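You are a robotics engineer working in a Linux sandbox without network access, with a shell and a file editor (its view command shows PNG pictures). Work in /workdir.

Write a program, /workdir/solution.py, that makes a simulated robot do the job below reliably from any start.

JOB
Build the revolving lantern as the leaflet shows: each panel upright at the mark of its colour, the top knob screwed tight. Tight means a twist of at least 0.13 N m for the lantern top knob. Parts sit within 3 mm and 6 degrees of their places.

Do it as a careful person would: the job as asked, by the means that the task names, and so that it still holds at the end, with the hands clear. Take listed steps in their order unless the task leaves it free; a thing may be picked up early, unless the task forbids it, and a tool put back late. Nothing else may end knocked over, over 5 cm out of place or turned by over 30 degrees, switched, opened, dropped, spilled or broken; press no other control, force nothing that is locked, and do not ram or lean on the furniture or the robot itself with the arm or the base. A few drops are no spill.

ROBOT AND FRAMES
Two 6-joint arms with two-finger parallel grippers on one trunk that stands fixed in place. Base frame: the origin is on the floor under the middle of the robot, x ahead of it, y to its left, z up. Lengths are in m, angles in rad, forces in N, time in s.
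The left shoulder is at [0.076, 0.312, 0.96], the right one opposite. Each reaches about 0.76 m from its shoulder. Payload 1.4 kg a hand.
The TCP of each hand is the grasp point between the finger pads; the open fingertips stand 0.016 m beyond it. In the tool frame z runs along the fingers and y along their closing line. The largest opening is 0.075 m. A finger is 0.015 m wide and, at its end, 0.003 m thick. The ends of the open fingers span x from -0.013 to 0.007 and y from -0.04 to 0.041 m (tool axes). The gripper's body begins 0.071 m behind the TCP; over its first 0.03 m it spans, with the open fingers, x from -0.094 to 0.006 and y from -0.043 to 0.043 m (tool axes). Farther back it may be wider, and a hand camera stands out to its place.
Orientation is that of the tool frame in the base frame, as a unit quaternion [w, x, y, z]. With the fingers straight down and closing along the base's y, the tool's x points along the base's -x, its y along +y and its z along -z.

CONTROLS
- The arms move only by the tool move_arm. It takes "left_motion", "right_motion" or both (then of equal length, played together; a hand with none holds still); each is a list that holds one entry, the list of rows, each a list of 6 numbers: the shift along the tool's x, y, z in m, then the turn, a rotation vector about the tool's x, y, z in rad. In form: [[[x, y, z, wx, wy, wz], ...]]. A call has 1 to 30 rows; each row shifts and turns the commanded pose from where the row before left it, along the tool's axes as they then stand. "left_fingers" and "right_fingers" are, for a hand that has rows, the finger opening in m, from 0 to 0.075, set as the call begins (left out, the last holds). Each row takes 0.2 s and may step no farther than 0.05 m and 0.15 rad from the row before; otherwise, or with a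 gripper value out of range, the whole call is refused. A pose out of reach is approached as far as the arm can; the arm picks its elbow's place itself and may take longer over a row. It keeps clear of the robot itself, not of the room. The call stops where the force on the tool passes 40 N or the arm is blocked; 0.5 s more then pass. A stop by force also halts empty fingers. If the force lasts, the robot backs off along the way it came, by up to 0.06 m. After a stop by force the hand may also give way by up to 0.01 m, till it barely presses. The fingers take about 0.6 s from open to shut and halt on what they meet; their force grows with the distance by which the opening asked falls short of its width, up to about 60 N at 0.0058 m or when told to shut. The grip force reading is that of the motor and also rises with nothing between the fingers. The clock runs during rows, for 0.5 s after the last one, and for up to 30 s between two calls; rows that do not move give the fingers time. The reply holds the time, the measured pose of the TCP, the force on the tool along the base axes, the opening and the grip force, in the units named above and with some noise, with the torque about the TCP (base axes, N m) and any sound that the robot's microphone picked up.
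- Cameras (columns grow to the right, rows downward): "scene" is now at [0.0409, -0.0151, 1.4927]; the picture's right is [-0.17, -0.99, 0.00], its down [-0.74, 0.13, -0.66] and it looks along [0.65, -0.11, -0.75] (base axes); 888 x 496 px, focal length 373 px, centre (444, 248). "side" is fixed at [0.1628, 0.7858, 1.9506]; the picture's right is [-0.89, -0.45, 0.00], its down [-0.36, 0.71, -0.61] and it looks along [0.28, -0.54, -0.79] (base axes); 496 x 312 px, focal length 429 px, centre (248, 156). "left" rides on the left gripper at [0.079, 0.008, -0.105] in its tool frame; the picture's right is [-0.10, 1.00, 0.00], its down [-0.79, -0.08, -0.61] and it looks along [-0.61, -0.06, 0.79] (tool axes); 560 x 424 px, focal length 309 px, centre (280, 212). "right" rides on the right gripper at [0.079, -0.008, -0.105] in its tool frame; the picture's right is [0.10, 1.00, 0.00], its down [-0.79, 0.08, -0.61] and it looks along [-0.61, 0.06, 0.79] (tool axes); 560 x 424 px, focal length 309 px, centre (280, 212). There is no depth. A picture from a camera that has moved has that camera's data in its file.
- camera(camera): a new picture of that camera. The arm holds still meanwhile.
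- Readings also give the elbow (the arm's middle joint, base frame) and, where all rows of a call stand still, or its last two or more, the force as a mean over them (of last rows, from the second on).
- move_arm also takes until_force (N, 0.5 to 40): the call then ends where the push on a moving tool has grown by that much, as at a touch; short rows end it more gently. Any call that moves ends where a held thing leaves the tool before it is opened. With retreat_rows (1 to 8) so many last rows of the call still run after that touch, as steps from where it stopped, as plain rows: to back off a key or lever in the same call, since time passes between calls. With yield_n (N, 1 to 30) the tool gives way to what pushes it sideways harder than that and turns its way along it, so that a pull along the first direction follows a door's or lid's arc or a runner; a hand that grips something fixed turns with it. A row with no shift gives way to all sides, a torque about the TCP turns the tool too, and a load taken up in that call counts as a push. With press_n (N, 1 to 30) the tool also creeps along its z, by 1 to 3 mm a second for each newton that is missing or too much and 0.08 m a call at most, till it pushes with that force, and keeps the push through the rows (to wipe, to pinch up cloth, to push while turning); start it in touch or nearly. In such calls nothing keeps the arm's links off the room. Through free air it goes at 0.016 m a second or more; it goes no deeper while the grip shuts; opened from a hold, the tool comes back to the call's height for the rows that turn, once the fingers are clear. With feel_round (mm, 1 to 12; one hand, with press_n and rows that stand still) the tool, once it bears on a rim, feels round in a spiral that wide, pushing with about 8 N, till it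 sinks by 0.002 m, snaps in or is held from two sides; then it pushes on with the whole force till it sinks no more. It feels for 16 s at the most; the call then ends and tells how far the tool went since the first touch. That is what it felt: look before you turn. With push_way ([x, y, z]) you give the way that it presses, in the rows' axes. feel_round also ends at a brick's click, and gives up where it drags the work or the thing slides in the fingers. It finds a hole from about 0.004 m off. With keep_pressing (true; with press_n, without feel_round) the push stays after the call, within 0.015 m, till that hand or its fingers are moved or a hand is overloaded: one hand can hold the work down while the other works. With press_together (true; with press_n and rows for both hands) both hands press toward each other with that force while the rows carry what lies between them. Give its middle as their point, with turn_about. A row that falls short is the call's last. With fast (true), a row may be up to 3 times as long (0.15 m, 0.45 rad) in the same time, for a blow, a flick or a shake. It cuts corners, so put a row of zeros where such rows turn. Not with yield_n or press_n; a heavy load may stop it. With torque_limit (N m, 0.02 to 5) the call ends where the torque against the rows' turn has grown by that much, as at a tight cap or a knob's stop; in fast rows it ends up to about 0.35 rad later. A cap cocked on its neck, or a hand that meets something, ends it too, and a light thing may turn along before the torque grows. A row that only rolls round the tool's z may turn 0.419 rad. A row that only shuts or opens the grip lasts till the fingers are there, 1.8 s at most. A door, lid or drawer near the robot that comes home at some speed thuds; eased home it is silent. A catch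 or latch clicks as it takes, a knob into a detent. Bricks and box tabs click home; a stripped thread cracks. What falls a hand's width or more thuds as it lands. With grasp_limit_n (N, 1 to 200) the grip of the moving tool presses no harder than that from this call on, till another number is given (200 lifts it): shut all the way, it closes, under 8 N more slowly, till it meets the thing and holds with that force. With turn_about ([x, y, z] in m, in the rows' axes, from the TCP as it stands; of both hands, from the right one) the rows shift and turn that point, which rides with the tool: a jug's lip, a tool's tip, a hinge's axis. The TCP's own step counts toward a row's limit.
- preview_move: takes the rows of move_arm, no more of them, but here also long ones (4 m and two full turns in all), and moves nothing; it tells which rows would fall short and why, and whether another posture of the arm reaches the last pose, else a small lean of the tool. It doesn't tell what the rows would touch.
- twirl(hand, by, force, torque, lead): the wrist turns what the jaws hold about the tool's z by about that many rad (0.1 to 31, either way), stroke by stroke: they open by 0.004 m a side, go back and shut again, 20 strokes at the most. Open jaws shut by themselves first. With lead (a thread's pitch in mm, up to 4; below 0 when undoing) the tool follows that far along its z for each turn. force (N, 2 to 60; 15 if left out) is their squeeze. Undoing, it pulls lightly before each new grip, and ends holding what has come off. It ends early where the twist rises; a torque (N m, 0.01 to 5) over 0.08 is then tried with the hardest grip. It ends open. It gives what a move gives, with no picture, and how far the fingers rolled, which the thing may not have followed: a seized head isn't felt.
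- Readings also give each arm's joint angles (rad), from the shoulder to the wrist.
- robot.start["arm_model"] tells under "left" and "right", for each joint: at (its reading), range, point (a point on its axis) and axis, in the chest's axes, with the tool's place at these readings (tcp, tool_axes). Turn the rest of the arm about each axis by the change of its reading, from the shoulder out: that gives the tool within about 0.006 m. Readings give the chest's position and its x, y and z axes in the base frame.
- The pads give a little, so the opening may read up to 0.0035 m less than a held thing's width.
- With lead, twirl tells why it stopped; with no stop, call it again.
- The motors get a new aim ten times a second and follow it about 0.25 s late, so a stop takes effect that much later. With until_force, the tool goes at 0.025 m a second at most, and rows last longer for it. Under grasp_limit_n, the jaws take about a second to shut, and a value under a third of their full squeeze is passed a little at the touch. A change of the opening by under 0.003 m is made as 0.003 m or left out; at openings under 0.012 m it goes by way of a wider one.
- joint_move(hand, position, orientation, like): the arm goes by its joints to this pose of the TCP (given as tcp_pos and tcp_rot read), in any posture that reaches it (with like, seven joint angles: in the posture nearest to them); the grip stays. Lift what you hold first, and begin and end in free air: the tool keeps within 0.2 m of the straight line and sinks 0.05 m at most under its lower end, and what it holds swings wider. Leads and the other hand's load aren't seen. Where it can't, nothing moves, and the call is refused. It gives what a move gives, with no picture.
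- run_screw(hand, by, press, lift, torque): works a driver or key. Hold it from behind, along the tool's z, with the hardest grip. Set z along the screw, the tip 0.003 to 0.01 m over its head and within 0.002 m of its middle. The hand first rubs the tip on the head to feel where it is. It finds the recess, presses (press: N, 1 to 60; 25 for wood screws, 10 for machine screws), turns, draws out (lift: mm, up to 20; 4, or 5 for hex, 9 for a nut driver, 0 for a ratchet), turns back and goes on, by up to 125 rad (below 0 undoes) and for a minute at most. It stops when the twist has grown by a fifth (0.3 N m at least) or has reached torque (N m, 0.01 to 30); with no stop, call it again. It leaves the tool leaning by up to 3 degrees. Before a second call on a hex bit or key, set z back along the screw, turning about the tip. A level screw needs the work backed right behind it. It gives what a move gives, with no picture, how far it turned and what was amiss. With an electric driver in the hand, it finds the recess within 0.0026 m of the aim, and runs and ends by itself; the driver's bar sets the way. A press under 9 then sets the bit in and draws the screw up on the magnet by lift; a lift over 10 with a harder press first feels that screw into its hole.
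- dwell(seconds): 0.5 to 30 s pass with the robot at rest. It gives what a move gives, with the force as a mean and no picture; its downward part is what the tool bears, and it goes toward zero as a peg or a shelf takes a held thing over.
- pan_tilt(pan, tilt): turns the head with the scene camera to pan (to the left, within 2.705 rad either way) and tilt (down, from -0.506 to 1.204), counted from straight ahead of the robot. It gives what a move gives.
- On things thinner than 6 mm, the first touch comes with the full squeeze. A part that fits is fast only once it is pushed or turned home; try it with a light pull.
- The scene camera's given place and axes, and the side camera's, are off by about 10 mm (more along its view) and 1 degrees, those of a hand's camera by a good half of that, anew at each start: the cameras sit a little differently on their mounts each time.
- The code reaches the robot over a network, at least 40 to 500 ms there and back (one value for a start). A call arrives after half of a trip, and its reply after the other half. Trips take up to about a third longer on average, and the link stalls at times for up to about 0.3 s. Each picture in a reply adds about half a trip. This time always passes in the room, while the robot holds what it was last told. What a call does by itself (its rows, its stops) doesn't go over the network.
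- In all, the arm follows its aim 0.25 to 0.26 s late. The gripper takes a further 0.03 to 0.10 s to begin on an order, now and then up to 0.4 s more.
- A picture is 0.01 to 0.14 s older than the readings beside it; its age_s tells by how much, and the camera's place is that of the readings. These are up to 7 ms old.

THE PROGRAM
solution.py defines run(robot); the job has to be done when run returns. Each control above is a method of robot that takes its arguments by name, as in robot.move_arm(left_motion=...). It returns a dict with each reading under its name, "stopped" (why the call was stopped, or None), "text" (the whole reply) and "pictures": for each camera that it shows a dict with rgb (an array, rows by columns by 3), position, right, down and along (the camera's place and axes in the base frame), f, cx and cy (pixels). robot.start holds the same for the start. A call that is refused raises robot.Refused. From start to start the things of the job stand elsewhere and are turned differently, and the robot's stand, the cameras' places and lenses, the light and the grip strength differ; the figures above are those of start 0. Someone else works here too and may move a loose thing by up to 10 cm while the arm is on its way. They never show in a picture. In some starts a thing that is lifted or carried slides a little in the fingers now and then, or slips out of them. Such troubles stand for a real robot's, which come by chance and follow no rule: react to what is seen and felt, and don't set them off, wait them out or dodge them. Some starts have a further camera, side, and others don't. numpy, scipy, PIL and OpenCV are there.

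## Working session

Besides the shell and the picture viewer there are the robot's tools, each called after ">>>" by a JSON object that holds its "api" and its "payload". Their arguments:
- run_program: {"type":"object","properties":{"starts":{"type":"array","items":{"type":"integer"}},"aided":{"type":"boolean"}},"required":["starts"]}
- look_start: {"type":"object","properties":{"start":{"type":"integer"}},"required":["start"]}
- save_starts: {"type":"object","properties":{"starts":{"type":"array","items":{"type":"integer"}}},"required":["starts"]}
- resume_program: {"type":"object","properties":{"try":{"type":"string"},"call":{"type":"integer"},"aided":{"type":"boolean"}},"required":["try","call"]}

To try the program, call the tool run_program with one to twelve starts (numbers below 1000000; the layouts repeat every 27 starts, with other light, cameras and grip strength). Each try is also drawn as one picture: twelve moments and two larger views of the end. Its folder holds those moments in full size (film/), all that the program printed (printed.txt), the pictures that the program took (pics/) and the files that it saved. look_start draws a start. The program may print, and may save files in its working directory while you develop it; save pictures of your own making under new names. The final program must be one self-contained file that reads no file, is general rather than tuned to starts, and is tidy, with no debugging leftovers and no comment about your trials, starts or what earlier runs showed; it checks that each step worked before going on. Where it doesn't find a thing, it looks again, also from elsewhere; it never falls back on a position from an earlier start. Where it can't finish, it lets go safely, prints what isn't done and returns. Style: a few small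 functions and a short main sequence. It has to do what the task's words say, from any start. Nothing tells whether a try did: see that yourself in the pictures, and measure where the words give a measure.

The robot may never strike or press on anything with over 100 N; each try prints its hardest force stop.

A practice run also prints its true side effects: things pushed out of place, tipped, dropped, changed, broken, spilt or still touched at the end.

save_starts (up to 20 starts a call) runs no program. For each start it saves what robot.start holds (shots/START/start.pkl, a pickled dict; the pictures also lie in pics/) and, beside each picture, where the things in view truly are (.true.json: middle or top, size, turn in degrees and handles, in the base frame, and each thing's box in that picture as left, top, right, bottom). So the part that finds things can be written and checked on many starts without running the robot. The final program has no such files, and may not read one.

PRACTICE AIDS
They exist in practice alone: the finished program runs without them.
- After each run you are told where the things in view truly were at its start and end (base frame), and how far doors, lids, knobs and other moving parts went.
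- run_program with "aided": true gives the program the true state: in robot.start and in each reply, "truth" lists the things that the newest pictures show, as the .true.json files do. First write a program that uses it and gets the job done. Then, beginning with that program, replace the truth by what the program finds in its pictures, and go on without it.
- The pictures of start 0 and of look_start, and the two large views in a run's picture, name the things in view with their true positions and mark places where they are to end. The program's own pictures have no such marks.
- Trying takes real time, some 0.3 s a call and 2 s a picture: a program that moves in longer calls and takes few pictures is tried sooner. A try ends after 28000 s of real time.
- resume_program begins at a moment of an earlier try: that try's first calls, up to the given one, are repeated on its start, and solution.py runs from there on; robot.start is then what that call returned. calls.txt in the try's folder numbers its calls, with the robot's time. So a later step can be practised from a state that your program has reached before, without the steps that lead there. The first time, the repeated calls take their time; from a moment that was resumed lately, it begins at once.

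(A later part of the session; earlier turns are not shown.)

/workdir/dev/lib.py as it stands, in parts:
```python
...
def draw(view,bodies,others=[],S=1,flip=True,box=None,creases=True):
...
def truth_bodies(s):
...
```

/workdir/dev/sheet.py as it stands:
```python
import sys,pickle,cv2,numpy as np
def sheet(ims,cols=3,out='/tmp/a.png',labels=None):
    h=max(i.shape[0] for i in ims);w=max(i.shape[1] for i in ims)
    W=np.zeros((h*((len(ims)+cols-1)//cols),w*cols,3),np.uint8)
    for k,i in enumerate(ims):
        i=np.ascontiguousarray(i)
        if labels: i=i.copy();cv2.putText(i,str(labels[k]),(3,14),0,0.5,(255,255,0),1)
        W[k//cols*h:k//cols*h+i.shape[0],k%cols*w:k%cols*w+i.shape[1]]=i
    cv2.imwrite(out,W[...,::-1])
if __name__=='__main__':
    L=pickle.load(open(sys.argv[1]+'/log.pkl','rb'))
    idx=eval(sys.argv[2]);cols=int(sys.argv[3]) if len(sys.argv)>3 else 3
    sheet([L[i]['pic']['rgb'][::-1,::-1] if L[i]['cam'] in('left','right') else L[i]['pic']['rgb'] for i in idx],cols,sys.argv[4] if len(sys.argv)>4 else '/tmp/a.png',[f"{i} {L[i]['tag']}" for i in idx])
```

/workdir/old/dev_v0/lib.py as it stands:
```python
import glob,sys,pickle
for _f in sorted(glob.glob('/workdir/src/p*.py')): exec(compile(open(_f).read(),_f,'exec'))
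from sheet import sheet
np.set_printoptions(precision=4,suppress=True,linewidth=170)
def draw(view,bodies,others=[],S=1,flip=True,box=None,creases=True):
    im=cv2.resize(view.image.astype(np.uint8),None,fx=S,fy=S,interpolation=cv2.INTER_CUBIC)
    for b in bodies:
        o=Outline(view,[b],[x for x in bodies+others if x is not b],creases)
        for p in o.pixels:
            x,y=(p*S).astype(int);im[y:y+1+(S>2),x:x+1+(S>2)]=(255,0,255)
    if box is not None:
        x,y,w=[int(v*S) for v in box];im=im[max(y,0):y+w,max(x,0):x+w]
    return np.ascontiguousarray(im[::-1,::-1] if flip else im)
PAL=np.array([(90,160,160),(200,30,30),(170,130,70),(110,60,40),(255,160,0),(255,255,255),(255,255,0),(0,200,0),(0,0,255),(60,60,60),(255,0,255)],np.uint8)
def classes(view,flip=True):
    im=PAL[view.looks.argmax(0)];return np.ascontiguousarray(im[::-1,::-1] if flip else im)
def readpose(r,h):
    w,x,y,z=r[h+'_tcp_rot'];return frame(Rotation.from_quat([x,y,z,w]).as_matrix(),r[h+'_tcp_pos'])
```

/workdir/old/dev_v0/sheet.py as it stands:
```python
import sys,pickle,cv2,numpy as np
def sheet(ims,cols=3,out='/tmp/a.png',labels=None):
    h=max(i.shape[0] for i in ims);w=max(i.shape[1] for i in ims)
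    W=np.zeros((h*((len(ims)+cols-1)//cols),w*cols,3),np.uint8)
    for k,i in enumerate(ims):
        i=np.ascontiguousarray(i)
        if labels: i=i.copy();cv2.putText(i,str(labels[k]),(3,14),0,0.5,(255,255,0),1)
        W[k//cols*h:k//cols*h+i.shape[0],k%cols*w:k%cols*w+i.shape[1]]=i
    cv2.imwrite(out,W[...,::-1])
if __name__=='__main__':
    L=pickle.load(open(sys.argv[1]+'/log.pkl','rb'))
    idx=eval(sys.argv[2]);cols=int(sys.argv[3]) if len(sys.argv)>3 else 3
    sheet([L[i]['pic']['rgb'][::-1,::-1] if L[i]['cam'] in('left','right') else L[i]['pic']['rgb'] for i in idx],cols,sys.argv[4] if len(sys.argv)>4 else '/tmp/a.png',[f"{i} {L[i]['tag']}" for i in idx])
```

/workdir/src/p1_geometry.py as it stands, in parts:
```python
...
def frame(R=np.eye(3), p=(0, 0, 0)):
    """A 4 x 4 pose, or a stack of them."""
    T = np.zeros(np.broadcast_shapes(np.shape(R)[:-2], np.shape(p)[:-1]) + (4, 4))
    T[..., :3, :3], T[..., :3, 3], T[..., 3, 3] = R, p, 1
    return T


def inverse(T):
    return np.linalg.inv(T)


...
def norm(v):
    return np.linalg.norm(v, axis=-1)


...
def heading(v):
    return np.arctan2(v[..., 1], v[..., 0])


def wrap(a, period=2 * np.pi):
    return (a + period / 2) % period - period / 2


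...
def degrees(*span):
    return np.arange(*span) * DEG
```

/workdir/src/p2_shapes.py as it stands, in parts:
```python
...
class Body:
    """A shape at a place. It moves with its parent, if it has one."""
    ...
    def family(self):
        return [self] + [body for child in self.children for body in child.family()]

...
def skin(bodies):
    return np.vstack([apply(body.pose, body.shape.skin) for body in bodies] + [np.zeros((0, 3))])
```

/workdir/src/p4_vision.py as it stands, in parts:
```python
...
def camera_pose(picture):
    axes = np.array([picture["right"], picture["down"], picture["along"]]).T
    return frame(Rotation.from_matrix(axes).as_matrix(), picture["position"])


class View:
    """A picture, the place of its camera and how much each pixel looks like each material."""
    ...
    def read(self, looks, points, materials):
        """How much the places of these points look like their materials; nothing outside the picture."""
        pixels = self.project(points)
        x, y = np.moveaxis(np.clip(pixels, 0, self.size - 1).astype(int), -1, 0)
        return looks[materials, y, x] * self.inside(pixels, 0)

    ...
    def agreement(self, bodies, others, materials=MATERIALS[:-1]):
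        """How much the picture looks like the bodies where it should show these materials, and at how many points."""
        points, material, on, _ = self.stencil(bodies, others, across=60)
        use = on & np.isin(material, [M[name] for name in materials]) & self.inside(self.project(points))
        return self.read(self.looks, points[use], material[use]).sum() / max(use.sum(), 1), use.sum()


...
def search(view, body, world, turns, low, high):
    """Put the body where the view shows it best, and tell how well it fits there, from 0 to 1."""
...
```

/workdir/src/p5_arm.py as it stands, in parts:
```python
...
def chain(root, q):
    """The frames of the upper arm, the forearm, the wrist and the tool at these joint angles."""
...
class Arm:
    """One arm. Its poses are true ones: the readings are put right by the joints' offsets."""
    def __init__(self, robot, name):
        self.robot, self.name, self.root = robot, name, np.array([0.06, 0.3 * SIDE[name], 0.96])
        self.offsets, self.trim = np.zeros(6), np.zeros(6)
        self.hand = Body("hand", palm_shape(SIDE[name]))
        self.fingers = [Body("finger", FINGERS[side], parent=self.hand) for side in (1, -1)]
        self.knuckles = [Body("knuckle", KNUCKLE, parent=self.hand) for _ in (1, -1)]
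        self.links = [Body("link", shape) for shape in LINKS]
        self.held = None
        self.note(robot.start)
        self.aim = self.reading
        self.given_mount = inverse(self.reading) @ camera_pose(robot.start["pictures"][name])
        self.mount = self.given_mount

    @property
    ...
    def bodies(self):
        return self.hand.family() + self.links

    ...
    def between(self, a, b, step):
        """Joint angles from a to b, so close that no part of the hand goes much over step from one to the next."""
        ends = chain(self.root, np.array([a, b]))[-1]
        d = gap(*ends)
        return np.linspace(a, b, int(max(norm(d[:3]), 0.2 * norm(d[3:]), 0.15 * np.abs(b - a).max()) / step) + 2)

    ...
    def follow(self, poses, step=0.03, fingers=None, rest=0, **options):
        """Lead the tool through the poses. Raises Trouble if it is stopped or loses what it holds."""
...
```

```bash
cd /workdir; python3 - <<'EOF'
s=open('src/p5_arm.py').read()
s=s.replace('''        self.given_mount = inverse(self.reading) @ camera_pose(robot.start["pictures"][name])
        self.mount = self.given_mount
''','''        self.mount = inverse(self.reading) @ camera_pose(robot.start["pictures"][name])
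''')
open('src/p5_arm.py','w').write(s)
EOF
cat > src/p6_cell.py <<'EOF'
# ---------------------------------------------------------------- the workplace

STANDING, LYING = np.eye(3)[None], rz(degrees(0, 360, 30)) @ ry(-np.pi / 2)
TURNS = {"base": rz(degrees(0, 90, 10)), "rack": rz(degrees(0, 180, 10)), "stand": rz(degrees(0, 180, 10)),
         "roof": rz(degrees(0, 90, 10)), "drum": STANDING, "light": STANDING, "knob": np.vstack([LYING, STANDING])}
TABLE_TOP = np.array([[0.2, -0.6], [0.8, 0.6]])
ON_TABLE = (15, 15, 1.5, 0.5, 0.5, 15)
WIDE = (40, 20, 10, 5, 2.5, 2)


class Cell:
    """The robot and what it knows of the things on the table."""

    def __init__(self, robot):
        self.robot, self.arms = robot, [Arm(robot, name) for name in SIDE]
        self.things, self.tints, self.head_error = {}, {}, np.eye(4)

    def world(self):
        return list(dict.fromkeys([*self.things.values(), *(body for arm in self.arms for body in arm.bodies())]))

    def obstacles(self, arm, apart=()):
        """All that the arm has to keep clear of."""
        own = arm.bodies()
        return cKDTree(skin([body for body in self.world() if body not in own and body not in apart]))

    def view(self, arm=None):
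        """A new picture from the arm's camera, or from the head's."""
        name = arm.name if arm else "scene"
        picture = self.robot.camera(camera=name)["pictures"][name]
        pose = arm.pose @ arm.mount if arm else self.head_error @ camera_pose(picture)
        view = View(picture, pose, self.tints.get(name))
        self.tints[name] = view.table_tint
        return view

    def discover(self, view, name):
        """Find a thing of the kit anywhere on the table; a block is found with the parts that stand in it."""
        body = Body(name, SHAPES[name])
        for k in range(4):
            if name == "stand":
                Body(f"post {k + 1}", SHAPES["post"], frame(p=((k - 1.5) * 48 * MM, 0, 10 * MM)), body)
            if name == "rack":
                Body("panel", SHAPES["other"], frame(p=(0, (k - 1.5) * 50 * MM, 6 * MM)), body)
        quality = search(view, body, self.world() + body.children, TURNS[name], *TABLE_TOP)
        if quality > 0.3:
            if name == "rack":
                self.tell_panels(view, body)
            if name == "base":
                self.tell_marks(view, body)
            self.things.update({part.name: part for part in body.family()})
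        return quality

    def tell_panels(self, view, rack):
        scores = []
        for panel in rack.children:
            others = [body for body in self.world() + rack.family() if body is not panel]
            scores.append({colour: view.agreement([Body(colour, SHAPES[colour], panel.pose)], others, [colour])[0]
                           for colour in MARKS})
        order = max(itertools.permutations(MARKS), key=lambda order: sum(s[c] for s, c in zip(scores, order)))
        for panel, colour in zip(rack.children, order):
            panel.name, panel.shape = colour, SHAPES[colour]

    def tell_marks(self, view, base):
        """Turn the base's model by quarters till its marks have the colours that the picture shows."""
        others = [body for body in self.world() if body is not base]
        base.pose = max(base.pose @ frame(rz(degrees(0, 360, 90))), key=lambda T: view.agreement(
            [Body("base", base.shape, T)], others, ["yellow", "green", "blue"])[0])


EOF
cat > dev/t_survey.py <<'EOF'
from lib import *
class R:
    def camera(s,camera): return s.start
ims=[]
for s in eval(sys.argv[1]):
    r=R();r.start=pickle.load(open(f'/workdir/shots/{s}/start.pkl','rb'))
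    c=Cell(r);v=c.view();t=time.time();T={b.name:b for b in truth_bodies(s)};out=[]
    for n in TURNS:
        q=c.discover(v,n)
        if n in c.things:
            b=c.things[n];e=norm((b.middle-T[n].middle)[:2])*1e3
            per={'base':360,'roof':90,'rack':180,'stand':180}.get(n)
            a=wrap(heading(b.pose[:3,0])-heading(T[n].pose[:3,0]),per*DEG)/DEG if per else wrap(heading(b.pose[:3,2])-heading(T[n].pose[:3,2]))/DEG if n=='knob' else 0
            out.append(f"{n} {q:.2f} {e:3.0f}mm {a:4.0f}"+('!!' if e>45 or abs(a)>20 else '  '))
        else: out.append(f"{n} {q:.2f} MISSING   ")
    ok=all(norm(c.things[k].middle-T[k].middle)<.035 for k in MARKS if k in c.things)
    print(s,*out,ok,f'{time.time()-t:.0f}s',flush=True)
    ims.append(draw(v,list(c.things.values()),[b for a in c.arms for b in a.bodies()],flip=False))
    cv2.imwrite(f'/tmp/sv{s}.png',ims[-1][...,::-1])
EOF
cd dev; (python3 t_survey.py "range(0,15)" > /tmp/o1 2>&1 &) ; python3 t_survey.py "range(15,30)" > /tmp/o2 2>&1; sleep 15; cat /tmp/o1 /tmp/o2
```

```text
0 base 0.61  14mm    1   rack 0.52  16mm    0   stand 0.71  15mm    0   roof 0.89  24mm    1   drum 0.74  20mm    0   light 0.83  13mm    0   knob 0.78  13mm   18   True 4s
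1 base 0.77  13mm   -0   rack 0.48 538mm   62!! stand 0.26 MISSING    roof 0.29 MISSING    drum 0.60  18mm    0   light 0.77  16mm    0   knob 0.74  14mm   69!! False 4s
2 base 0.69  14mm   -1   rack 0.49 657mm   85!! stand 0.33 673mm  -87!! roof 0.34 492mm   -5!! drum 0.66  18mm    0   light 0.64 207mm    0!! knob 0.74  17mm   -7   False 5s
3 base 0.70   4mm    1   rack 0.61   3mm    0   stand 0.76   7mm   -0   roof 0.00 MISSING    drum 0.66   1mm    0   light 0.70   9mm    0   knob 0.74   8mm  131!! True 4s
4 base 0.64   1mm    0   rack 0.45 562mm  -77!! stand 0.30 551mm   73!! roof 0.62  10mm    1   drum 0.69   1mm    0   light 0.87   2mm    0   knob 0.82   1mm    1   False 4s
5 base 0.79  20mm   -0   rack 0.53 664mm  -56!! stand 0.29 MISSING    roof 0.82  36mm   -0   drum 0.63  24mm    0   light 0.79  17mm    0   knob 0.76  26mm   -0   False 4s
6 base 0.70  20mm   -1   rack 0.50 536mm   89!! stand 0.23 MISSING    roof 0.83  27mm   -0   drum 0.62  27mm    0   light 0.83  24mm    0   knob 0.55 270mm   80!! False 4s
7 base 0.81  13mm   -0   rack 0.51 643mm  -84!! stand 0.20 MISSING    roof 0.52  29mm  -23!! drum 0.64  11mm    0   light 0.82  13mm    0   knob 0.63 268mm   73!! False 4s
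8 base 0.72  13mm    0   rack 0.52 670mm   88!! stand 0.27 MISSING    roof 0.24 MISSING    drum 0.69  14mm    0   light 0.78  19mm    0   knob 0.77  13mm    1   False 4s
9 base 0.83   6mm   -1   rack 0.44 542mm   62!! stand 0.35 530mm  -67!! roof 0.93  11mm   -0   drum 0.67  10mm    0   light 0.80   9mm    0   knob 0.78  11mm    1   False 4s
10 base 0.67  20mm    0   rack 0.53  24mm   -1   stand 0.82  17mm   -1   roof 0.90  21mm   -1   drum 0.71  23mm    0   light 0.83  21mm    0   knob 0.74  30mm  -76!! True 4s
11 base 0.73  19mm   -0   rack 0.44 651mm  -51!! stand 0.35 624mm   48!! roof 0.89  26mm   -1   drum 0.73  21mm    0   light 0.86  22mm    0   knob 0.78  25mm   -1   False 5s
12 base 0.73   4mm    1   rack 0.43 641mm   71!! stand 0.24 MISSING    roof 0.27 MISSING    drum 0.49  79mm    0!! light 0.86   4mm    0   knob 0.79   4mm    8   False 4s
13 base 0.66   7mm   -1   rack 0.51 616mm  -89!! stand 0.39 585mm   86!! roof 0.83   6mm   -0   drum 0.45 443mm    0!! light 0.84   9mm    0   knob 0.74  10mm   -2   False 4s
14 base 0.81   8mm   -1   rack 0.56   9mm   -0   stand 0.77  11mm   -1   roof 0.62  71mm   11!! drum 0.60   9mm    0   light 0.77   6mm    0   knob 0.65 206mm   42!! True 4s
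15 base 0.84   7mm   -1   rack 0.47 494mm  -84!! stand 0.17 MISSING    roof 0.63  23mm    1   drum 0.29 MISSING    light 0.81  15mm    0   knob 0.62 194mm   56!! False 4s
16 base 0.64  28mm   -0   rack 0.61  28mm   -0   stand 0.85  32mm    1   roof 0.93  40mm    0   drum 0.63  30mm    0   light 0.77  31mm    0   knob 0.70  35mm   61!! True 4s
17 base 0.64  19mm   -1   rack 0.63  19mm   -1   stand 0.84  19mm   -1   roof 0.92  22mm   -1   drum 0.64  21mm    0   light 0.68  21mm    0   knob 0.68  15mm -105!! True 4s
18 base 0.71  14mm    1   rack 0.60  18mm    0   stand 0.81  11mm    1   roof 0.30 MISSING    drum 0.69  15mm    0   light 0.77  12mm    0   knob 0.76  19mm -168!! True 4s
19 base 0.71  16mm    0   rack 0.53 644mm  -67!! stand 0.33 614mm   62!! roof 0.37 404mm    5!! drum 0.69  17mm    0   light 0.76  18mm    0   knob 0.76   9mm  -27!! False 4s
20 base 0.71  15mm    1   rack 0.48 636mm  -85!! stand 0.25 MISSING    roof 0.00 MISSING    drum 0.61  20mm    0   light 0.82  16mm    0   knob 0.54 219mm  175!! False 4s
21 base 0.81  28mm    0   rack 0.50 580mm   85!! stand 0.31 513mm  -87!! roof 0.83  28mm   -0   drum 0.69  31mm    0   light 0.78  29mm    0   knob 0.54 236mm    8!! False 4s
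22 base 0.62   7mm   -0   rack 0.63   5mm   -0   stand 0.86   8mm   -0   roof 0.90  12mm   -0   drum 0.31 454mm    0!! light 0.70   5mm    0   knob 0.69   4mm  -94!! True 4s
23 base 0.70  13mm    0   rack 0.48 598mm   76!! stand 0.23 MISSING    roof 0.60  49mm   -1!! drum 0.42 276mm    0!! light 0.61 161mm    0!! knob 0.77  13mm    8   False 4s
24 base 0.71  23mm   -0   rack 0.58  19mm   -1   stand 0.66  40mm    0   roof 0.79  30mm   -0   drum 0.65  22mm    0   light 0.76  25mm    0   knob 0.75  28mm   57!! True 5s
25 base 0.69   6mm   -0   rack 0.55   9mm   -1   stand 0.77   4mm   -0   roof 0.24 MISSING    drum 0.74   6mm    0   light 0.77   4mm    0   knob 0.68  10mm   11   True 4s
26 base 0.77  19mm    0   rack 0.56  16mm   -1   stand 0.75  23mm   -1   roof 0.87  36mm   -0   drum 0.72  24mm    0   light 0.75  21mm    0   knob 0.70  16mm  -79!! True 4s
27 base 0.63   5mm   -0   rack 0.48   9mm   -1   stand 0.68   5mm   -0   roof 0.16 MISSING    drum 0.65   8mm    0   light 0.70   8mm    0   knob 0.71   3mm  -20!! True 4s
28 base 0.77   9mm    1   rack 0.45 550mm   63!! stand 0.33 532mm  -60!! roof 0.19 MISSING    drum 0.67   8mm    0   light 0.73   5mm    0   knob 0.73  10mm   16   False 4s
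29 base 0.68  14mm    1   rack 0.47 649mm   84!! stand 0.32 670mm  -85!! roof 0.32 483mm   -4!! drum 0.67  14mm    0   light 0.66  19mm    0   knob 0.68  17mm  129!! False 4s
```

```bash
cd /workdir; cat > solution.py <<'EOF'
import sys;sys.path.insert(0,'/workdir/dev')
from lib import *
def run(robot):
    c=Cell(robot);out={}
    for a in c.arms:
        q=np.array([SIDE[a.name]*1.0,-0.15,1.75,1.45,0,0])
        up=a.q+[0,-0.25,0,0.1,0,0]
        a.follow(chain(a.root,np.vstack([a.between(a.q,up,0.03)[1:],a.between(up,q,0.03)[1:]]))[-1],step=0.04)
        print(a.pose[:3,3])
    r=robot.pan_tilt(pan=0,tilt=1.0)
    r=dict(r);r['pictures']=dict(robot.start['pictures']);r['pictures']['scene']=robot.camera(camera='scene')['pictures']['scene']
    r['start']={k:v for k,v in robot.start.items() if k!='pictures'}
    pickle.dump(r,open('parked.pkl','wb'))
EOF
python3 - <<'EOF'
import sys;sys.path.insert(0,'/workdir/dev')
from lib import *
print(chain(np.array([.06,.3,.96]),np.array([1.0,-0.15,1.75,1.45,0,0]))[-1])
EOF
```

```text
[[-0.538  -0.8415  0.0494  0.171 ]
 [-0.8379  0.5403  0.077   0.4728]
 [-0.0915  0.     -0.9958  1.0305]
 [ 0.      0.      0.      1.    ]]
```

>>> {"api": "run_program", "payload": {"starts": [1,2,4,5,7,12,13,15,20,21,23,24], "aided": true}}

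```text
start 1: the program ran to its end; ended at 9 s after 4 calls; force stops 0; side effects: none; picture: runs/007_start1/film.png
truly, at the start (base frame, m): lantern base middle [0.468, -0.008, 0.83], turned 56.0 degrees; battery tea light middle [0.503, 0.154, 0.755], turned 111.0 degrees; paper fish drum middle [0.627, 0.173, 0.774], turned -176.0 degrees; grooved post middle [0.367, 0.374, 0.824], turned -93.0 degrees; grooved post middle [0.365, 0.326, 0.824], turned -93.0 degrees; grooved post middle [0.362, 0.278, 0.824], turned -93.0 degrees; grooved post middle [0.359, 0.23, 0.824], turned -93.0 degrees; carp panel middle [0.514, -0.213, 0.805], turned -65.0 degrees; moon panel middle [0.378, -0.276, 0.805], turned -65.0 degrees; lotus panel middle [0.465, -0.236, 0.805], turned -65.0 degrees; boat panel middle [0.423, -0.255, 0.805], turned -65.0 degrees; lantern roof middle [0.588, 0.348, 0.752], turned 159.0 degrees; lantern top knob middle [0.617, -0.029, 0.753], turned -25.0 degrees; slotted block middle [0.444, -0.246, 0.753], turned -65.0 degrees; post block middle [0.363, 0.302, 0.752], turned -93.0 degrees
truly, at the end (base frame, m): lantern base middle [0.468, -0.008, 0.83], turned 56.0 degrees; battery tea light middle [0.503, 0.154, 0.755], turned 111.0 degrees; paper fish drum middle [0.627, 0.173, 0.774], turned -176.0 degrees; grooved post middle [0.367, 0.374, 0.824], turned -93.0 degrees; grooved post middle [0.365, 0.326, 0.824], turned -93.0 degrees; grooved post middle [0.362, 0.278, 0.824], turned -93.0 degrees; grooved post middle [0.359, 0.23, 0.824], turned -93.0 degrees; carp panel middle [0.514, -0.213, 0.805], turned -65.0 degrees; moon panel middle [0.378, -0.276, 0.805], turned -65.0 degrees; lotus panel middle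 [0.465, -0.236, 0.805], turned -65.0 degrees; boat panel middle [0.423, -0.255, 0.805], turned -65.0 degrees; lantern roof middle [0.588, 0.348, 0.752], turned 159.0 degrees; lantern top knob middle [0.617, -0.029, 0.753], turned -25.0 degrees; post block middle [0.363, 0.302, 0.752], turned -93.0 degrees
[0.169  0.4699 1.0303]
[ 0.1716 -0.4727  1.0303]

start 2: the program ran to its end; ended at 10 s after 4 calls; force stops 0; side effects: none; picture: runs/007_start2/film.png
truly, at the start (base frame, m): lantern base middle [0.463, 0.077, 0.83], turned 158.0 degrees; battery tea light middle [0.577, 0.283, 0.755], turned 51.0 degrees; paper fish drum middle [0.627, -0.025, 0.774], turned 79.0 degrees; grooved post middle [0.406, 0.494, 0.824], turned -97.0 degrees; grooved post middle [0.4, 0.446, 0.824], turned -97.0 degrees; grooved post middle [0.395, 0.399, 0.824], turned -97.0 degrees; grooved post middle [0.389, 0.351, 0.824], turned -97.0 degrees; carp panel middle [0.568, -0.255, 0.805], turned -93.0 degrees; moon panel middle [0.419, -0.248, 0.805], turned -93.0 degrees; lotus panel middle [0.515, -0.253, 0.805], turned -93.0 degrees; boat panel middle [0.469, -0.25, 0.805], turned -93.0 degrees; lantern roof middle [0.695, 0.456, 0.752], turned 177.0 degrees; lantern top knob middle [0.528, -0.071, 0.753], turned -159.0 degrees; post block middle [0.398, 0.422, 0.752], turned -97.0 degrees; slotted block middle [0.492, -0.251, 0.753], turned -93.0 degrees
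truly, at the end (base frame, m): lantern base middle [0.463, 0.077, 0.83], turned 158.0 degrees; battery tea light middle [0.577, 0.283, 0.755], turned 51.0 degrees; paper fish drum middle [0.627, -0.025, 0.774], turned 79.0 degrees; grooved post middle [0.406, 0.494, 0.824], turned -97.0 degrees; grooved post middle [0.4, 0.446, 0.824], turned -97.0 degrees; grooved post middle [0.395, 0.399, 0.824], turned -97.0 degrees; grooved post middle [0.389, 0.351, 0.824], turned -97.0 degrees; carp panel middle [0.568, -0.255, 0.805], turned -93.0 degrees; moon panel middle [0.419, -0.248, 0.805], turned -93.0 degrees; lotus panel middle [0.515, -0.253, 0.805], turned -93.0 degrees; boat panel middle [0.469, -0.25, 0.805], turned -93.0 degrees; lantern roof middle [0.695, 0.456, 0.752], turned 177.0 degrees; lantern top knob middle [0.528, -0.071, 0.753], turned -159.0 degrees; post block middle [0.398, 0.422, 0.752], turned -97.0 degrees
[0.1721 0.4746 1.0305]
[ 0.1718 -0.4724  1.0289]

start 4: the program ran to its end; ended at 9 s after 4 calls; force stops 0; side effects: none; picture: runs/007_start4/film.png
truly, at the start (base frame, m): lantern base middle [0.53, 0.134, 0.83], turned -65.0 degrees; battery tea light middle [0.309, 0.11, 0.755], turned 173.0 degrees; paper fish drum middle [0.602, -0.098, 0.774], turned 112.0 degrees; grooved post middle [0.304, 0.386, 0.824], turned -78.0 degrees; grooved post middle [0.314, 0.339, 0.824], turned -78.0 degrees; grooved post middle [0.324, 0.292, 0.824], turned -78.0 degrees; grooved post middle [0.334, 0.245, 0.824], turned -78.0 degrees; carp panel middle [0.47, -0.254, 0.805], turned -95.0 degrees; moon panel middle [0.321, -0.24, 0.805], turned -95.0 degrees; lotus panel middle [0.417, -0.249, 0.805], turned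 -95.0 degrees; boat panel middle [0.371, -0.245, 0.805], turned -95.0 degrees; lantern roof middle [0.502, 0.442, 0.752], turned 4.0 degrees; lantern top knob middle [0.357, -0.07, 0.753], turned -89.0 degrees; post block middle [0.319, 0.316, 0.752], turned -78.0 degrees; slotted block middle [0.394, -0.247, 0.753], turned -95.0 degrees
truly, at the end (base frame, m): lantern base middle [0.53, 0.134, 0.83], turned -65.0 degrees; battery tea light middle [0.309, 0.11, 0.755], turned 173.0 degrees; paper fish drum middle [0.602, -0.098, 0.774], turned 112.0 degrees; grooved post middle [0.304, 0.386, 0.824], turned -78.0 degrees; grooved post middle [0.314, 0.339, 0.824], turned -78.0 degrees; grooved post middle [0.324, 0.292, 0.824], turned -78.0 degrees; grooved post middle [0.334, 0.245, 0.824], turned -78.0 degrees; carp panel middle [0.47, -0.254, 0.805], turned -95.0 degrees; moon panel middle [0.321, -0.24, 0.805], turned -95.0 degrees; lotus panel middle [0.417, -0.249, 0.805], turned -95.0 degrees; boat panel middle [0.371, -0.245, 0.805], turned -95.0 degrees; lantern roof middle [0.502, 0.442, 0.752], turned 4.0 degrees; lantern top knob middle [0.357, -0.07, 0.753], turned -89.0 degrees; post block middle [0.319, 0.316, 0.752], turned -78.0 degrees; slotted block middle [0.394, -0.247, 0.753], turned -95.0 degrees
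[0.1714 0.4754 1.0307]
[ 0.1715 -0.4726  1.03  ]

start 5: the program ran to its end; ended at 7 s after 4 calls; force stops 0; side effects: none; picture: runs/007_start5/film.png
truly, at the start (base frame, m): lantern base middle [0.492, 0.013, 0.83], turned 27.0 degrees; battery tea light middle [0.401, -0.15, 0.755], turned 1.0 degrees; paper fish drum middle [0.682, -0.108, 0.774], turned -167.0 degrees; grooved post middle [0.429, 0.352, 0.824], turned -74.0 degrees; grooved post middle [0.442, 0.305, 0.824], turned -74.0 degrees; grooved post middle [0.455, 0.259, 0.824], turned -74.0 degrees; grooved post middle [0.468, 0.213, 0.824], turned -74.0 degrees; carp panel middle [0.583, -0.384, 0.805], turned -109.0 degrees; moon panel middle [0.442, -0.334, 0.805], turned -109.0 degrees; lotus panel middle [0.532, -0.366, 0.805], turned -109.0 degrees; boat panel middle [0.489, -0.35, 0.805], turned -109.0 degrees; lantern roof middle [0.777, 0.324, 0.752], turned -86.0 degrees; lantern top knob middle [0.706, 0.007, 0.753], turned -58.0 degrees; slotted block middle [0.511, -0.358, 0.753], turned -109.0 degrees; post block middle [0.448, 0.282, 0.752], turned -74.0 degrees
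truly, at the end (base frame, m): lantern base middle [0.492, 0.013, 0.83], turned 27.0 degrees; battery tea light middle [0.401, -0.15, 0.755], turned 1.0 degrees; paper fish drum middle [0.682, -0.108, 0.774], turned -167.0 degrees; grooved post middle [0.429, 0.352, 0.824], turned -74.0 degrees; grooved post middle [0.442, 0.305, 0.824], turned -74.0 degrees; grooved post middle [0.455, 0.259, 0.824], turned -74.0 degrees; grooved post middle [0.468, 0.213, 0.824], turned -74.0 degrees; carp panel middle [0.583, -0.384, 0.805], turned -109.0 degrees; moon panel middle [0.442, -0.334, 0.805], turned -109.0 degrees; lotus panel middle [0.532, -0.366, 0.805], turned -109.0 degrees; boat panel middle [0.489, -0.35, 0.805], turned -109.0 degrees; lantern roof middle [0.777, 0.324, 0.752], turned -86.0 degrees; lantern top knob middle [0.706, 0.007, 0.753], turned -58.0 degrees; post block middle [0.448, 0.282, 0.752], turned -74.0 degrees
[0.2217 0.4546 1.066 ]
[ 0.172  -0.4729  1.0315]

start 7: the program ran to its end; ended at 9 s after 4 calls; force stops 0; side effects: none; picture: runs/007_start7/film.png
truly, at the start (base frame, m): lantern base middle [0.473, 0.053, 0.83], turned 86.0 degrees; battery tea light middle [0.329, 0.121, 0.755], turned 109.0 degrees; paper fish drum middle [0.458, -0.129, 0.774], turned -139.0 degrees; grooved post middle [0.413, 0.379, 0.824], turned -101.0 degrees; grooved post middle [0.405, 0.332, 0.824], turned -101.0 degrees; grooved post middle [0.396, 0.285, 0.824], turned -101.0 degrees; grooved post middle [0.387, 0.238, 0.824], turned -101.0 degrees; carp panel middle [0.472, -0.366, 0.805], turned -107.0 degrees; moon panel middle [0.328, -0.322, 0.805], turned -107.0 degrees; lotus panel middle [0.42, -0.35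, 0.805], turned -107.0 degrees; boat panel middle [0.376, -0.337, 0.805], turned -107.0 degrees; lantern roof middle [0.589, 0.37, 0.752], turned 21.0 degrees; lantern top knob middle [0.626, -0.209, 0.753], turned -106.0 degrees; post block middle [0.4, 0.308, 0.752], turned -101.0 degrees; slotted block middle [0.398, -0.344, 0.753], turned -107.0 degrees
truly, at the end (base frame, m): lantern base middle [0.473, 0.053, 0.83], turned 86.0 degrees; battery tea light middle [0.329, 0.121, 0.755], turned 109.0 degrees; paper fish drum middle [0.458, -0.129, 0.774], turned -139.0 degrees; grooved post middle [0.413, 0.379, 0.824], turned -101.0 degrees; grooved post middle [0.405, 0.332, 0.824], turned -101.0 degrees; grooved post middle [0.396, 0.285, 0.824], turned -101.0 degrees; grooved post middle [0.387, 0.238, 0.824], turned -101.0 degrees; carp panel middle [0.472, -0.366, 0.805], turned -107.0 degrees; moon panel middle [0.328, -0.322, 0.805], turned -107.0 degrees; lotus panel middle [0.42, -0.35, 0.805], turned -107.0 degrees; boat panel middle [0.376, -0.337, 0.805], turned -107.0 degrees; lantern roof middle [0.589, 0.37, 0.752], turned 21.0 degrees; lantern top knob middle [0.626, -0.209, 0.753], turned -106.0 degrees; slotted block middle [0.398, -0.344, 0.753], turned -107.0 degrees; post block middle [0.4, 0.308, 0.752], turned -101.0 degrees
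[0.1714 0.4739 1.0301]
[ 0.172  -0.4741  1.0303]

start 12: the program ran to its end; ended at 6 s after 4 calls; force stops 0; side effects: none; picture: runs/007_start12/film.png
truly, at the start (base frame, m): lantern base middle [0.403, -0.124, 0.83], turned 91.0 degrees; battery tea light middle [0.534, 0.069, 0.755], turned -92.0 degrees; paper fish drum middle [0.588, -0.216, 0.774], turned -122.0 degrees; grooved post middle [0.395, 0.404, 0.824], turned -106.0 degrees; grooved post middle [0.382, 0.358, 0.824], turned -106.0 degrees; grooved post middle [0.369, 0.312, 0.824], turned -106.0 degrees; grooved post middle [0.356, 0.265, 0.824], turned -106.0 degrees; carp panel middle [0.483, -0.322, 0.805], turned -87.0 degrees; moon panel middle [0.333, -0.331, 0.805], turned -87.0 degrees; lotus panel middle [0.429, -0.325, 0.805], turned -87.0 degrees; boat panel middle [0.383, -0.328, 0.805], turned -87.0 degrees; lantern roof middle [0.69, 0.361, 0.752], turned 69.0 degrees; lantern top knob middle [0.649, -0.081, 0.753], turned -43.0 degrees; slotted block middle [0.406, -0.327, 0.753], turned -87.0 degrees; post block middle [0.376, 0.335, 0.752], turned -106.0 degrees
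truly, at the end (base frame, m): lantern base middle [0.403, -0.124, 0.83], turned 91.0 degrees; battery tea light middle [0.534, 0.069, 0.755], turned -92.0 degrees; paper fish drum middle [0.588, -0.216, 0.774], turned -122.0 degrees; grooved post middle [0.395, 0.404, 0.824], turned -106.0 degrees; grooved post middle [0.382, 0.358, 0.824], turned -106.0 degrees; grooved post middle [0.369, 0.312, 0.824], turned -106.0 degrees; grooved post middle [0.356, 0.265, 0.824], turned -106.0 degrees; carp panel middle [0.483, -0.322, 0.805], turned -87.0 degrees; moon panel middle [0.333, -0.331, 0.805], turned -87.0 degrees; lotus panel middle [0.429, -0.325, 0.805], turned -87.0 degrees; boat panel middle [0.383, -0.328, 0.805], turned -87.0 degrees; lantern roof middle [0.69, 0.361, 0.752], turned 69.0 degrees; lantern top knob middle [0.649, -0.081, 0.753], turned -43.0 degrees; slotted block middle [0.406, -0.327, 0.753], turned -87.0 degrees; post block middle [0.376, 0.335, 0.752], turned -106.0 degrees
[0.2241 0.1298 1.0635]
[ 0.1717 -0.474   1.03  ]

start 13: the program ran to its end; ended at 10 s after 4 calls; force stops 0; side effects: none; picture: runs/007_start13/film.png
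truly, at the start (base frame, m): lantern base middle [0.497, -0.03, 0.83], turned -91.0 degrees; battery tea light middle [0.358, 0.226, 0.755], turned 135.0 degrees; paper fish drum middle [0.737, -0.259, 0.774], turned 57.0 degrees; grooved post middle [0.49, 0.419, 0.824], turned -94.0 degrees; grooved post middle [0.486, 0.371, 0.824], turned -94.0 degrees; grooved post middle [0.483, 0.323, 0.824], turned -94.0 degrees; grooved post middle [0.479, 0.276, 0.824], turned -94.0 degrees; carp panel middle [0.526, -0.271, 0.805], turned -98.0 degrees; moon panel middle [0.377, -0.251, 0.805], turned -98.0 degrees; lotus panel middle [0.473, -0.264, 0.805], turned -98.0 degrees; boat panel middle [0.427, -0.258, 0.805], turned -98.0 degrees; lantern roof middle [0.65, 0.246, 0.752], turned -174.0 degrees; lantern top knob middle [0.627, -0.102, 0.753], turned -51.0 degrees; slotted block middle [0.45, -0.261, 0.753], turned -98.0 degrees; post block middle [0.484, 0.347, 0.752], turned -94.0 degrees
truly, at the end (base frame, m): lantern base middle [0.497, -0.03, 0.83], turned -91.0 degrees; battery tea light middle [0.358, 0.226, 0.755], turned 135.0 degrees; paper fish drum middle [0.737, -0.259, 0.774], turned 57.0 degrees; grooved post middle [0.49, 0.419, 0.824], turned -94.0 degrees; grooved post middle [0.486, 0.371, 0.824], turned -94.0 degrees; grooved post middle [0.483, 0.323, 0.824], turned -94.0 degrees; grooved post middle [0.479, 0.276, 0.824], turned -94.0 degrees; carp panel middle [0.526, -0.271, 0.805], turned -98.0 degrees; moon panel middle [0.377, -0.251, 0.805], turned -98.0 degrees; lotus panel middle [0.473, -0.264, 0.805], turned -98.0 degrees; boat panel middle [0.427, -0.258, 0.805], turned -98.0 degrees; lantern roof middle [0.65, 0.246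, 0.752], turned -174.0 degrees; lantern top knob middle [0.627, -0.102, 0.753], turned -51.0 degrees; post block middle [0.484, 0.347, 0.752], turned -94.0 degrees; slotted block middle [0.45, -0.261, 0.753], turned -98.0 degrees
[0.1711 0.4712 1.0321]
[ 0.1704 -0.4753  1.032 ]

start 15: the program ran to its end; ended at 10 s after 4 calls; force stops 0; side effects: none; picture: runs/007_start15/film.png
truly, at the start (base frame, m): lantern base middle [0.496, 0.043, 0.83], turned 9.0 degrees; battery tea light middle [0.642, 0.043, 0.755], turned 89.0 degrees; paper fish drum middle [0.684, -0.209, 0.774], turned 40.0 degrees; grooved post middle [0.406, 0.329, 0.824], turned -87.0 degrees; grooved post middle [0.408, 0.281, 0.824], turned -87.0 degrees; grooved post middle [0.411, 0.233, 0.824], turned -87.0 degrees; grooved post middle [0.413, 0.185, 0.824], turned -87.0 degrees; carp panel middle [0.564, -0.26, 0.805], turned -98.0 degrees; moon panel middle [0.416, -0.239, 0.805], turned -98.0 degrees; lotus panel middle [0.511, -0.252, 0.805], turned -98.0 degrees; boat panel middle [0.465, -0.246, 0.805], turned -98.0 degrees; lantern roof middle [0.633, 0.339, 0.752], turned -32.0 degrees; lantern top knob middle [0.589, -0.122, 0.753], turned 148.0 degrees; post block middle [0.409, 0.257, 0.752], turned -87.0 degrees; slotted block middle [0.488, -0.249, 0.753], turned -98.0 degrees
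truly, at the end (base frame, m): lantern base middle [0.496, 0.043, 0.83], turned 9.0 degrees; battery tea light middle [0.642, 0.043, 0.755], turned 89.0 degrees; paper fish drum middle [0.684, -0.209, 0.774], turned 40.0 degrees; grooved post middle [0.406, 0.329, 0.824], turned -87.0 degrees; grooved post middle [0.408, 0.281, 0.824], turned -87.0 degrees; grooved post middle [0.411, 0.233, 0.824], turned -87.0 degrees; grooved post middle [0.413, 0.185, 0.824], turned -87.0 degrees; carp panel middle [0.564, -0.26, 0.805], turned -98.0 degrees; moon panel middle [0.416, -0.239, 0.805], turned -98.0 degrees; lotus panel middle [0.511, -0.252, 0.805], turned -98.0 degrees; boat panel middle [0.465, -0.246, 0.805], turned -98.0 degrees; lantern roof middle [0.633, 0.339, 0.752], turned -32.0 degrees; lantern top knob middle [0.589, -0.122, 0.753], turned 148.0 degrees; post block middle [0.409, 0.257, 0.752], turned -87.0 degrees
[0.172  0.4746 1.0314]
[ 0.1723 -0.4738  1.0296]

start 20: the program ran to its end; ended at 7 s after 4 calls; force stops 0; side effects: none; picture: runs/007_start20/film.png
truly, at the start (base frame, m): lantern base middle [0.465, -0.083, 0.83], turned 93.0 degrees; battery tea light middle [0.614, -0.12, 0.755], turned 71.0 degrees; paper fish drum middle [0.335, -0.233, 0.774], turned -9.0 degrees; grooved post middle [0.366, 0.354, 0.824], turned -89.0 degrees; grooved post middle [0.366, 0.306, 0.824], turned -89.0 degrees; grooved post middle [0.367, 0.258, 0.824], turned -89.0 degrees; grooved post middle [0.368, 0.21, 0.824], turned -89.0 degrees; carp panel middle [0.513, -0.379, 0.805], turned -96.0 degrees; moon panel middle [0.364, -0.363, 0.805], turned -96.0 degrees; lotus panel middle [0.459, -0.373, 0.805],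 turned -96.0 degrees; boat panel middle [0.413, -0.368, 0.805], turned -96.0 degrees; lantern roof middle [0.525, 0.121, 0.752], turned 70.0 degrees; lantern top knob middle [0.59, -0.311, 0.753], turned -104.0 degrees; slotted block middle [0.436, -0.371, 0.753], turned -96.0 degrees; post block middle [0.367, 0.282, 0.752], turned -89.0 degrees
truly, at the end (base frame, m): lantern base middle [0.465, -0.083, 0.83], turned 93.0 degrees; battery tea light middle [0.614, -0.12, 0.755], turned 71.0 degrees; paper fish drum middle [0.335, -0.233, 0.774], turned -9.0 degrees; grooved post middle [0.366, 0.354, 0.824], turned -89.0 degrees; grooved post middle [0.366, 0.306, 0.824], turned -89.0 degrees; grooved post middle [0.367, 0.258, 0.824], turned -89.0 degrees; grooved post middle [0.368, 0.21, 0.824], turned -89.0 degrees; carp panel middle [0.513, -0.379, 0.805], turned -96.0 degrees; moon panel middle [0.364, -0.363, 0.805], turned -96.0 degrees; lotus panel middle [0.459, -0.373, 0.805], turned -96.0 degrees; boat panel middle [0.413, -0.368, 0.805], turned -96.0 degrees; lantern roof middle [0.525, 0.121, 0.752], turned 70.0 degrees; lantern top knob middle [0.59, -0.311, 0.753], turned -104.0 degrees; post block middle [0.367, 0.282, 0.752], turned -89.0 degrees; slotted block middle [0.436, -0.371, 0.753], turned -96.0 degrees
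[0.2428 0.1049 1.0539]
[ 0.1731 -0.4743  1.0297]

start 21: the program ran to its end; ended at 10 s after 4 calls; force stops 0; side effects: none; picture: runs/007_start21/film.png
truly, at the start (base frame, m): lantern base middle [0.498, -0.046, 0.83], turned -5.0 degrees; battery tea light middle [0.68, -0.083, 0.755], turned -58.0 degrees; paper fish drum middle [0.657, -0.186, 0.774], turned -169.0 degrees; grooved post middle [0.486, 0.298, 0.824], turned -100.0 degrees; grooved post middle [0.478, 0.251, 0.824], turned -100.0 degrees; grooved post middle [0.469, 0.204, 0.824], turned -100.0 degrees; grooved post middle [0.461, 0.156, 0.824], turned -100.0 degrees; carp panel middle [0.572, -0.345, 0.805], turned -97.0 degrees; moon panel middle [0.423, -0.325, 0.805], turned -97.0 degrees; lotus panel middle [0.518, -0.338, 0.805], turned -97.0 degrees; boat panel middle [0.473, -0.332, 0.805], turned -97.0 degrees; lantern roof middle [0.668, 0.27, 0.752], turned 26.0 degrees; lantern top knob middle [0.706, -0.284, 0.753], turned -134.0 degrees; slotted block middle [0.495, -0.335, 0.753], turned -97.0 degrees; post block middle [0.473, 0.227, 0.752], turned -100.0 degrees
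truly, at the end (base frame, m): lantern base middle [0.498, -0.046, 0.83], turned -5.0 degrees; battery tea light middle [0.68, -0.083, 0.755], turned -58.0 degrees; paper fish drum middle [0.657, -0.186, 0.774], turned -169.0 degrees; grooved post middle [0.486, 0.298, 0.824], turned -100.0 degrees; grooved post middle [0.478, 0.251, 0.824], turned -100.0 degrees; grooved post middle [0.469, 0.204, 0.824], turned -100.0 degrees; grooved post middle [0.461, 0.156, 0.824], turned -100.0 degrees; carp panel middle [0.572, -0.345, 0.805], turned -97.0 degrees; moon panel middle [0.423, -0.325, 0.805], turned -97.0 degrees; lotus panel middle [0.518, -0.338, 0.805], turned -97.0 degrees; boat panel middle [0.473, -0.332, 0.805], turned -97.0 degrees; lantern roof middle [0.668, 0.27, 0.752], turned 26.0 degrees; lantern top knob middle [0.706, -0.284, 0.753], turned -134.0 degrees; slotted block middle [0.495, -0.335, 0.753], turned -97.0 degrees
[0.1707 0.4728 1.0313]
[ 0.1712 -0.4725  1.0305]

start 23: the program ran to its end; ended at 7 s after 4 calls; force stops 0; side effects: none; picture: runs/007_start23/film.png
truly, at the start (base frame, m): lantern base middle [0.497, -0.04, 0.83], turned 112.0 degrees; battery tea light middle [0.583, 0.13, 0.755], turned 0.0 degrees; paper fish drum middle [0.678, -0.327, 0.774], turned -54.0 degrees; grooved post middle [0.4, 0.346, 0.824], turned -98.0 degrees; grooved post middle [0.393, 0.299, 0.824], turned -98.0 degrees; grooved post middle [0.386, 0.251, 0.824], turned -98.0 degrees; grooved post middle [0.379, 0.204, 0.824], turned -98.0 degrees; carp panel middle [0.458, -0.323, 0.805], turned -85.0 degrees; moon panel middle [0.309, -0.336, 0.805], turned -85.0 degrees; lotus panel middle [0.405, -0.328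, 0.805], turned -85.0 degrees; boat panel middle [0.359, -0.332, 0.805], turned -85.0 degrees; lantern roof middle [0.569, 0.309, 0.752], turned -116.0 degrees; lantern top knob middle [0.653, -0.113, 0.753], turned -97.0 degrees; post block middle [0.389, 0.275, 0.752], turned -98.0 degrees; slotted block middle [0.382, -0.33, 0.753], turned -85.0 degrees
truly, at the end (base frame, m): lantern base middle [0.497, -0.04, 0.83], turned 112.0 degrees; battery tea light middle [0.583, 0.13, 0.755], turned 0.0 degrees; paper fish drum middle [0.678, -0.327, 0.774], turned -54.0 degrees; grooved post middle [0.4, 0.346, 0.824], turned -98.0 degrees; grooved post middle [0.393, 0.299, 0.824], turned -98.0 degrees; grooved post middle [0.386, 0.251, 0.824], turned -98.0 degrees; grooved post middle [0.379, 0.204, 0.824], turned -98.0 degrees; carp panel middle [0.458, -0.323, 0.805], turned -85.0 degrees; moon panel middle [0.309, -0.336, 0.805], turned -85.0 degrees; lotus panel middle [0.405, -0.328, 0.805], turned -85.0 degrees; boat panel middle [0.359, -0.332, 0.805], turned -85.0 degrees; lantern roof middle [0.569, 0.309, 0.752], turned -116.0 degrees; lantern top knob middle [0.653, -0.113, 0.753], turned -97.0 degrees; slotted block middle [0.382, -0.33, 0.753], turned -85.0 degrees; post block middle [0.389, 0.275, 0.752], turned -98.0 degrees
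[0.1706 0.4736 1.0307]
[ 0.2769 -0.1584  1.048 ]

start 24: the program ran to its end; ended at 9 s after 4 calls; force stops 0; side effects: none; picture: runs/007_start24/film.png
truly, at the start (base frame, m): lantern base middle [0.518, 0.211, 0.83], turned 100.0 degrees; battery tea light middle [0.345, 0.34, 0.755], turned -176.0 degrees; paper fish drum middle [0.295, 0.216, 0.774], turned -145.0 degrees; grooved post middle [0.345, 0.556, 0.824], turned -102.0 degrees; grooved post middle [0.336, 0.509, 0.824], turned -102.0 degrees; grooved post middle [0.326, 0.462, 0.824], turned -102.0 degrees; grooved post middle [0.316, 0.415, 0.824], turned -102.0 degrees; carp panel middle [0.528, -0.123, 0.805], turned -68.0 degrees; moon panel middle [0.388, -0.178, 0.805], turned -68.0 degrees; lotus panel middle [0.478, -0.143, 0.805], turned -68.0 degrees; boat panel middle [0.435, -0.16, 0.805], turned -68.0 degrees; lantern roof middle [0.654, 0.436, 0.752], turned -55.0 degrees; lantern top knob middle [0.624, 0.036, 0.753], turned -13.0 degrees; post block middle [0.331, 0.485, 0.752], turned -102.0 degrees; slotted block middle [0.456, -0.151, 0.753], turned -68.0 degrees
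truly, at the end (base frame, m): lantern base middle [0.518, 0.211, 0.83], turned 100.0 degrees; battery tea light middle [0.345, 0.34, 0.755], turned -176.0 degrees; paper fish drum middle [0.295, 0.216, 0.774], turned -145.0 degrees; grooved post middle [0.345, 0.556, 0.824], turned -102.0 degrees; grooved post middle [0.336, 0.509, 0.824], turned -102.0 degrees; grooved post middle [0.326, 0.462, 0.824], turned -102.0 degrees; grooved post middle [0.316, 0.415, 0.824], turned -102.0 degrees; carp panel middle [0.528, -0.123, 0.805], turned -68.0 degrees; moon panel middle [0.388, -0.178, 0.805], turned -68.0 degrees; lotus panel middle [0.478, -0.143, 0.805], turned -68.0 degrees; boat panel middle [0.435, -0.16, 0.805], turned -68.0 degrees; lantern roof middle [0.654, 0.436, 0.752], turned -55.0 degrees; lantern top knob middle [0.624, 0.036, 0.753], turned -13.0 degrees; post block middle [0.331, 0.485, 0.752], turned -102.0 degrees
[0.1704 0.4718 1.0286]
[ 0.1721 -0.4726  1.0303]
```

```bash
cd /workdir; cut -c1-300 runs/007_start12/calls.txt; python3 - <<'EOF'
import sys;sys.path.insert(0,'/workdir/dev')
from lib import *
for s in (5,12,20,23):
    r=pickle.load(open(f'runs/007_start{s}/parked.pkl','rb'))
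    print(s,r['start']['left_joint angles'],r['left_joint angles'],r['start']['right_joint angles'],r['right_joint angles'])
ims=[pickle.load(open(f'runs/007_start{s}/parked.pkl','rb'))['pictures']['scene']['rgb'] for s in (1,12,21,24)]
sheet(ims,2,'/tmp/a.png')
EOF
```

```text
1 1.4 s move_arm
2 4.9 s move_arm
3 6.0 s pan_tilt
4 6.1 s camera
5 [-0.646, 0.087, 0.0, 1.593, 1.447, 1.573, -0.644] [-0.646, -0.14, 0.0, 1.597, 1.531, 1.569, -0.646] [-0.513, 0.08, 0.0, 1.717, 1.337, 1.58, -0.511] [-0.995, -0.152, 0.0, 1.747, 1.45, 1.573, 0.002]
12 [0.688, 0.133, 0.0, 1.538, 1.466, 1.573, 0.686] [0.686, -0.086, 0.0, 1.56, 1.529, 1.573, 0.688] [0.511, 0.225, 0.0, 1.52, 1.398, 1.566, 0.51] [-0.998, -0.141, 0.0, 1.745, 1.45, 1.574, 0.002]
20 [0.716, 0.197, 0.0, 1.461, 1.482, 1.574, 0.716] [0.712, 0.058, 0.0, 1.463, 1.529, 1.573, 0.712] [0.497, 0.201, 0.0, 1.669, 1.271, 1.566, 0.497] [-0.998, -0.148, 0.0, 1.751, 1.44, 1.567, 0.003]
23 [0.532, 0.262, 0.0, 1.593, 1.304, 1.578, 0.534] [-1.0, -0.152, 0.0, 1.751, 1.445, 1.576, 0.003] [0.494, 0.202, 0.0, 1.471, 1.487, 1.567, 0.49] [0.494, 0.059, 0.0, 1.484, 1.525, 1.566, 0.489]
```

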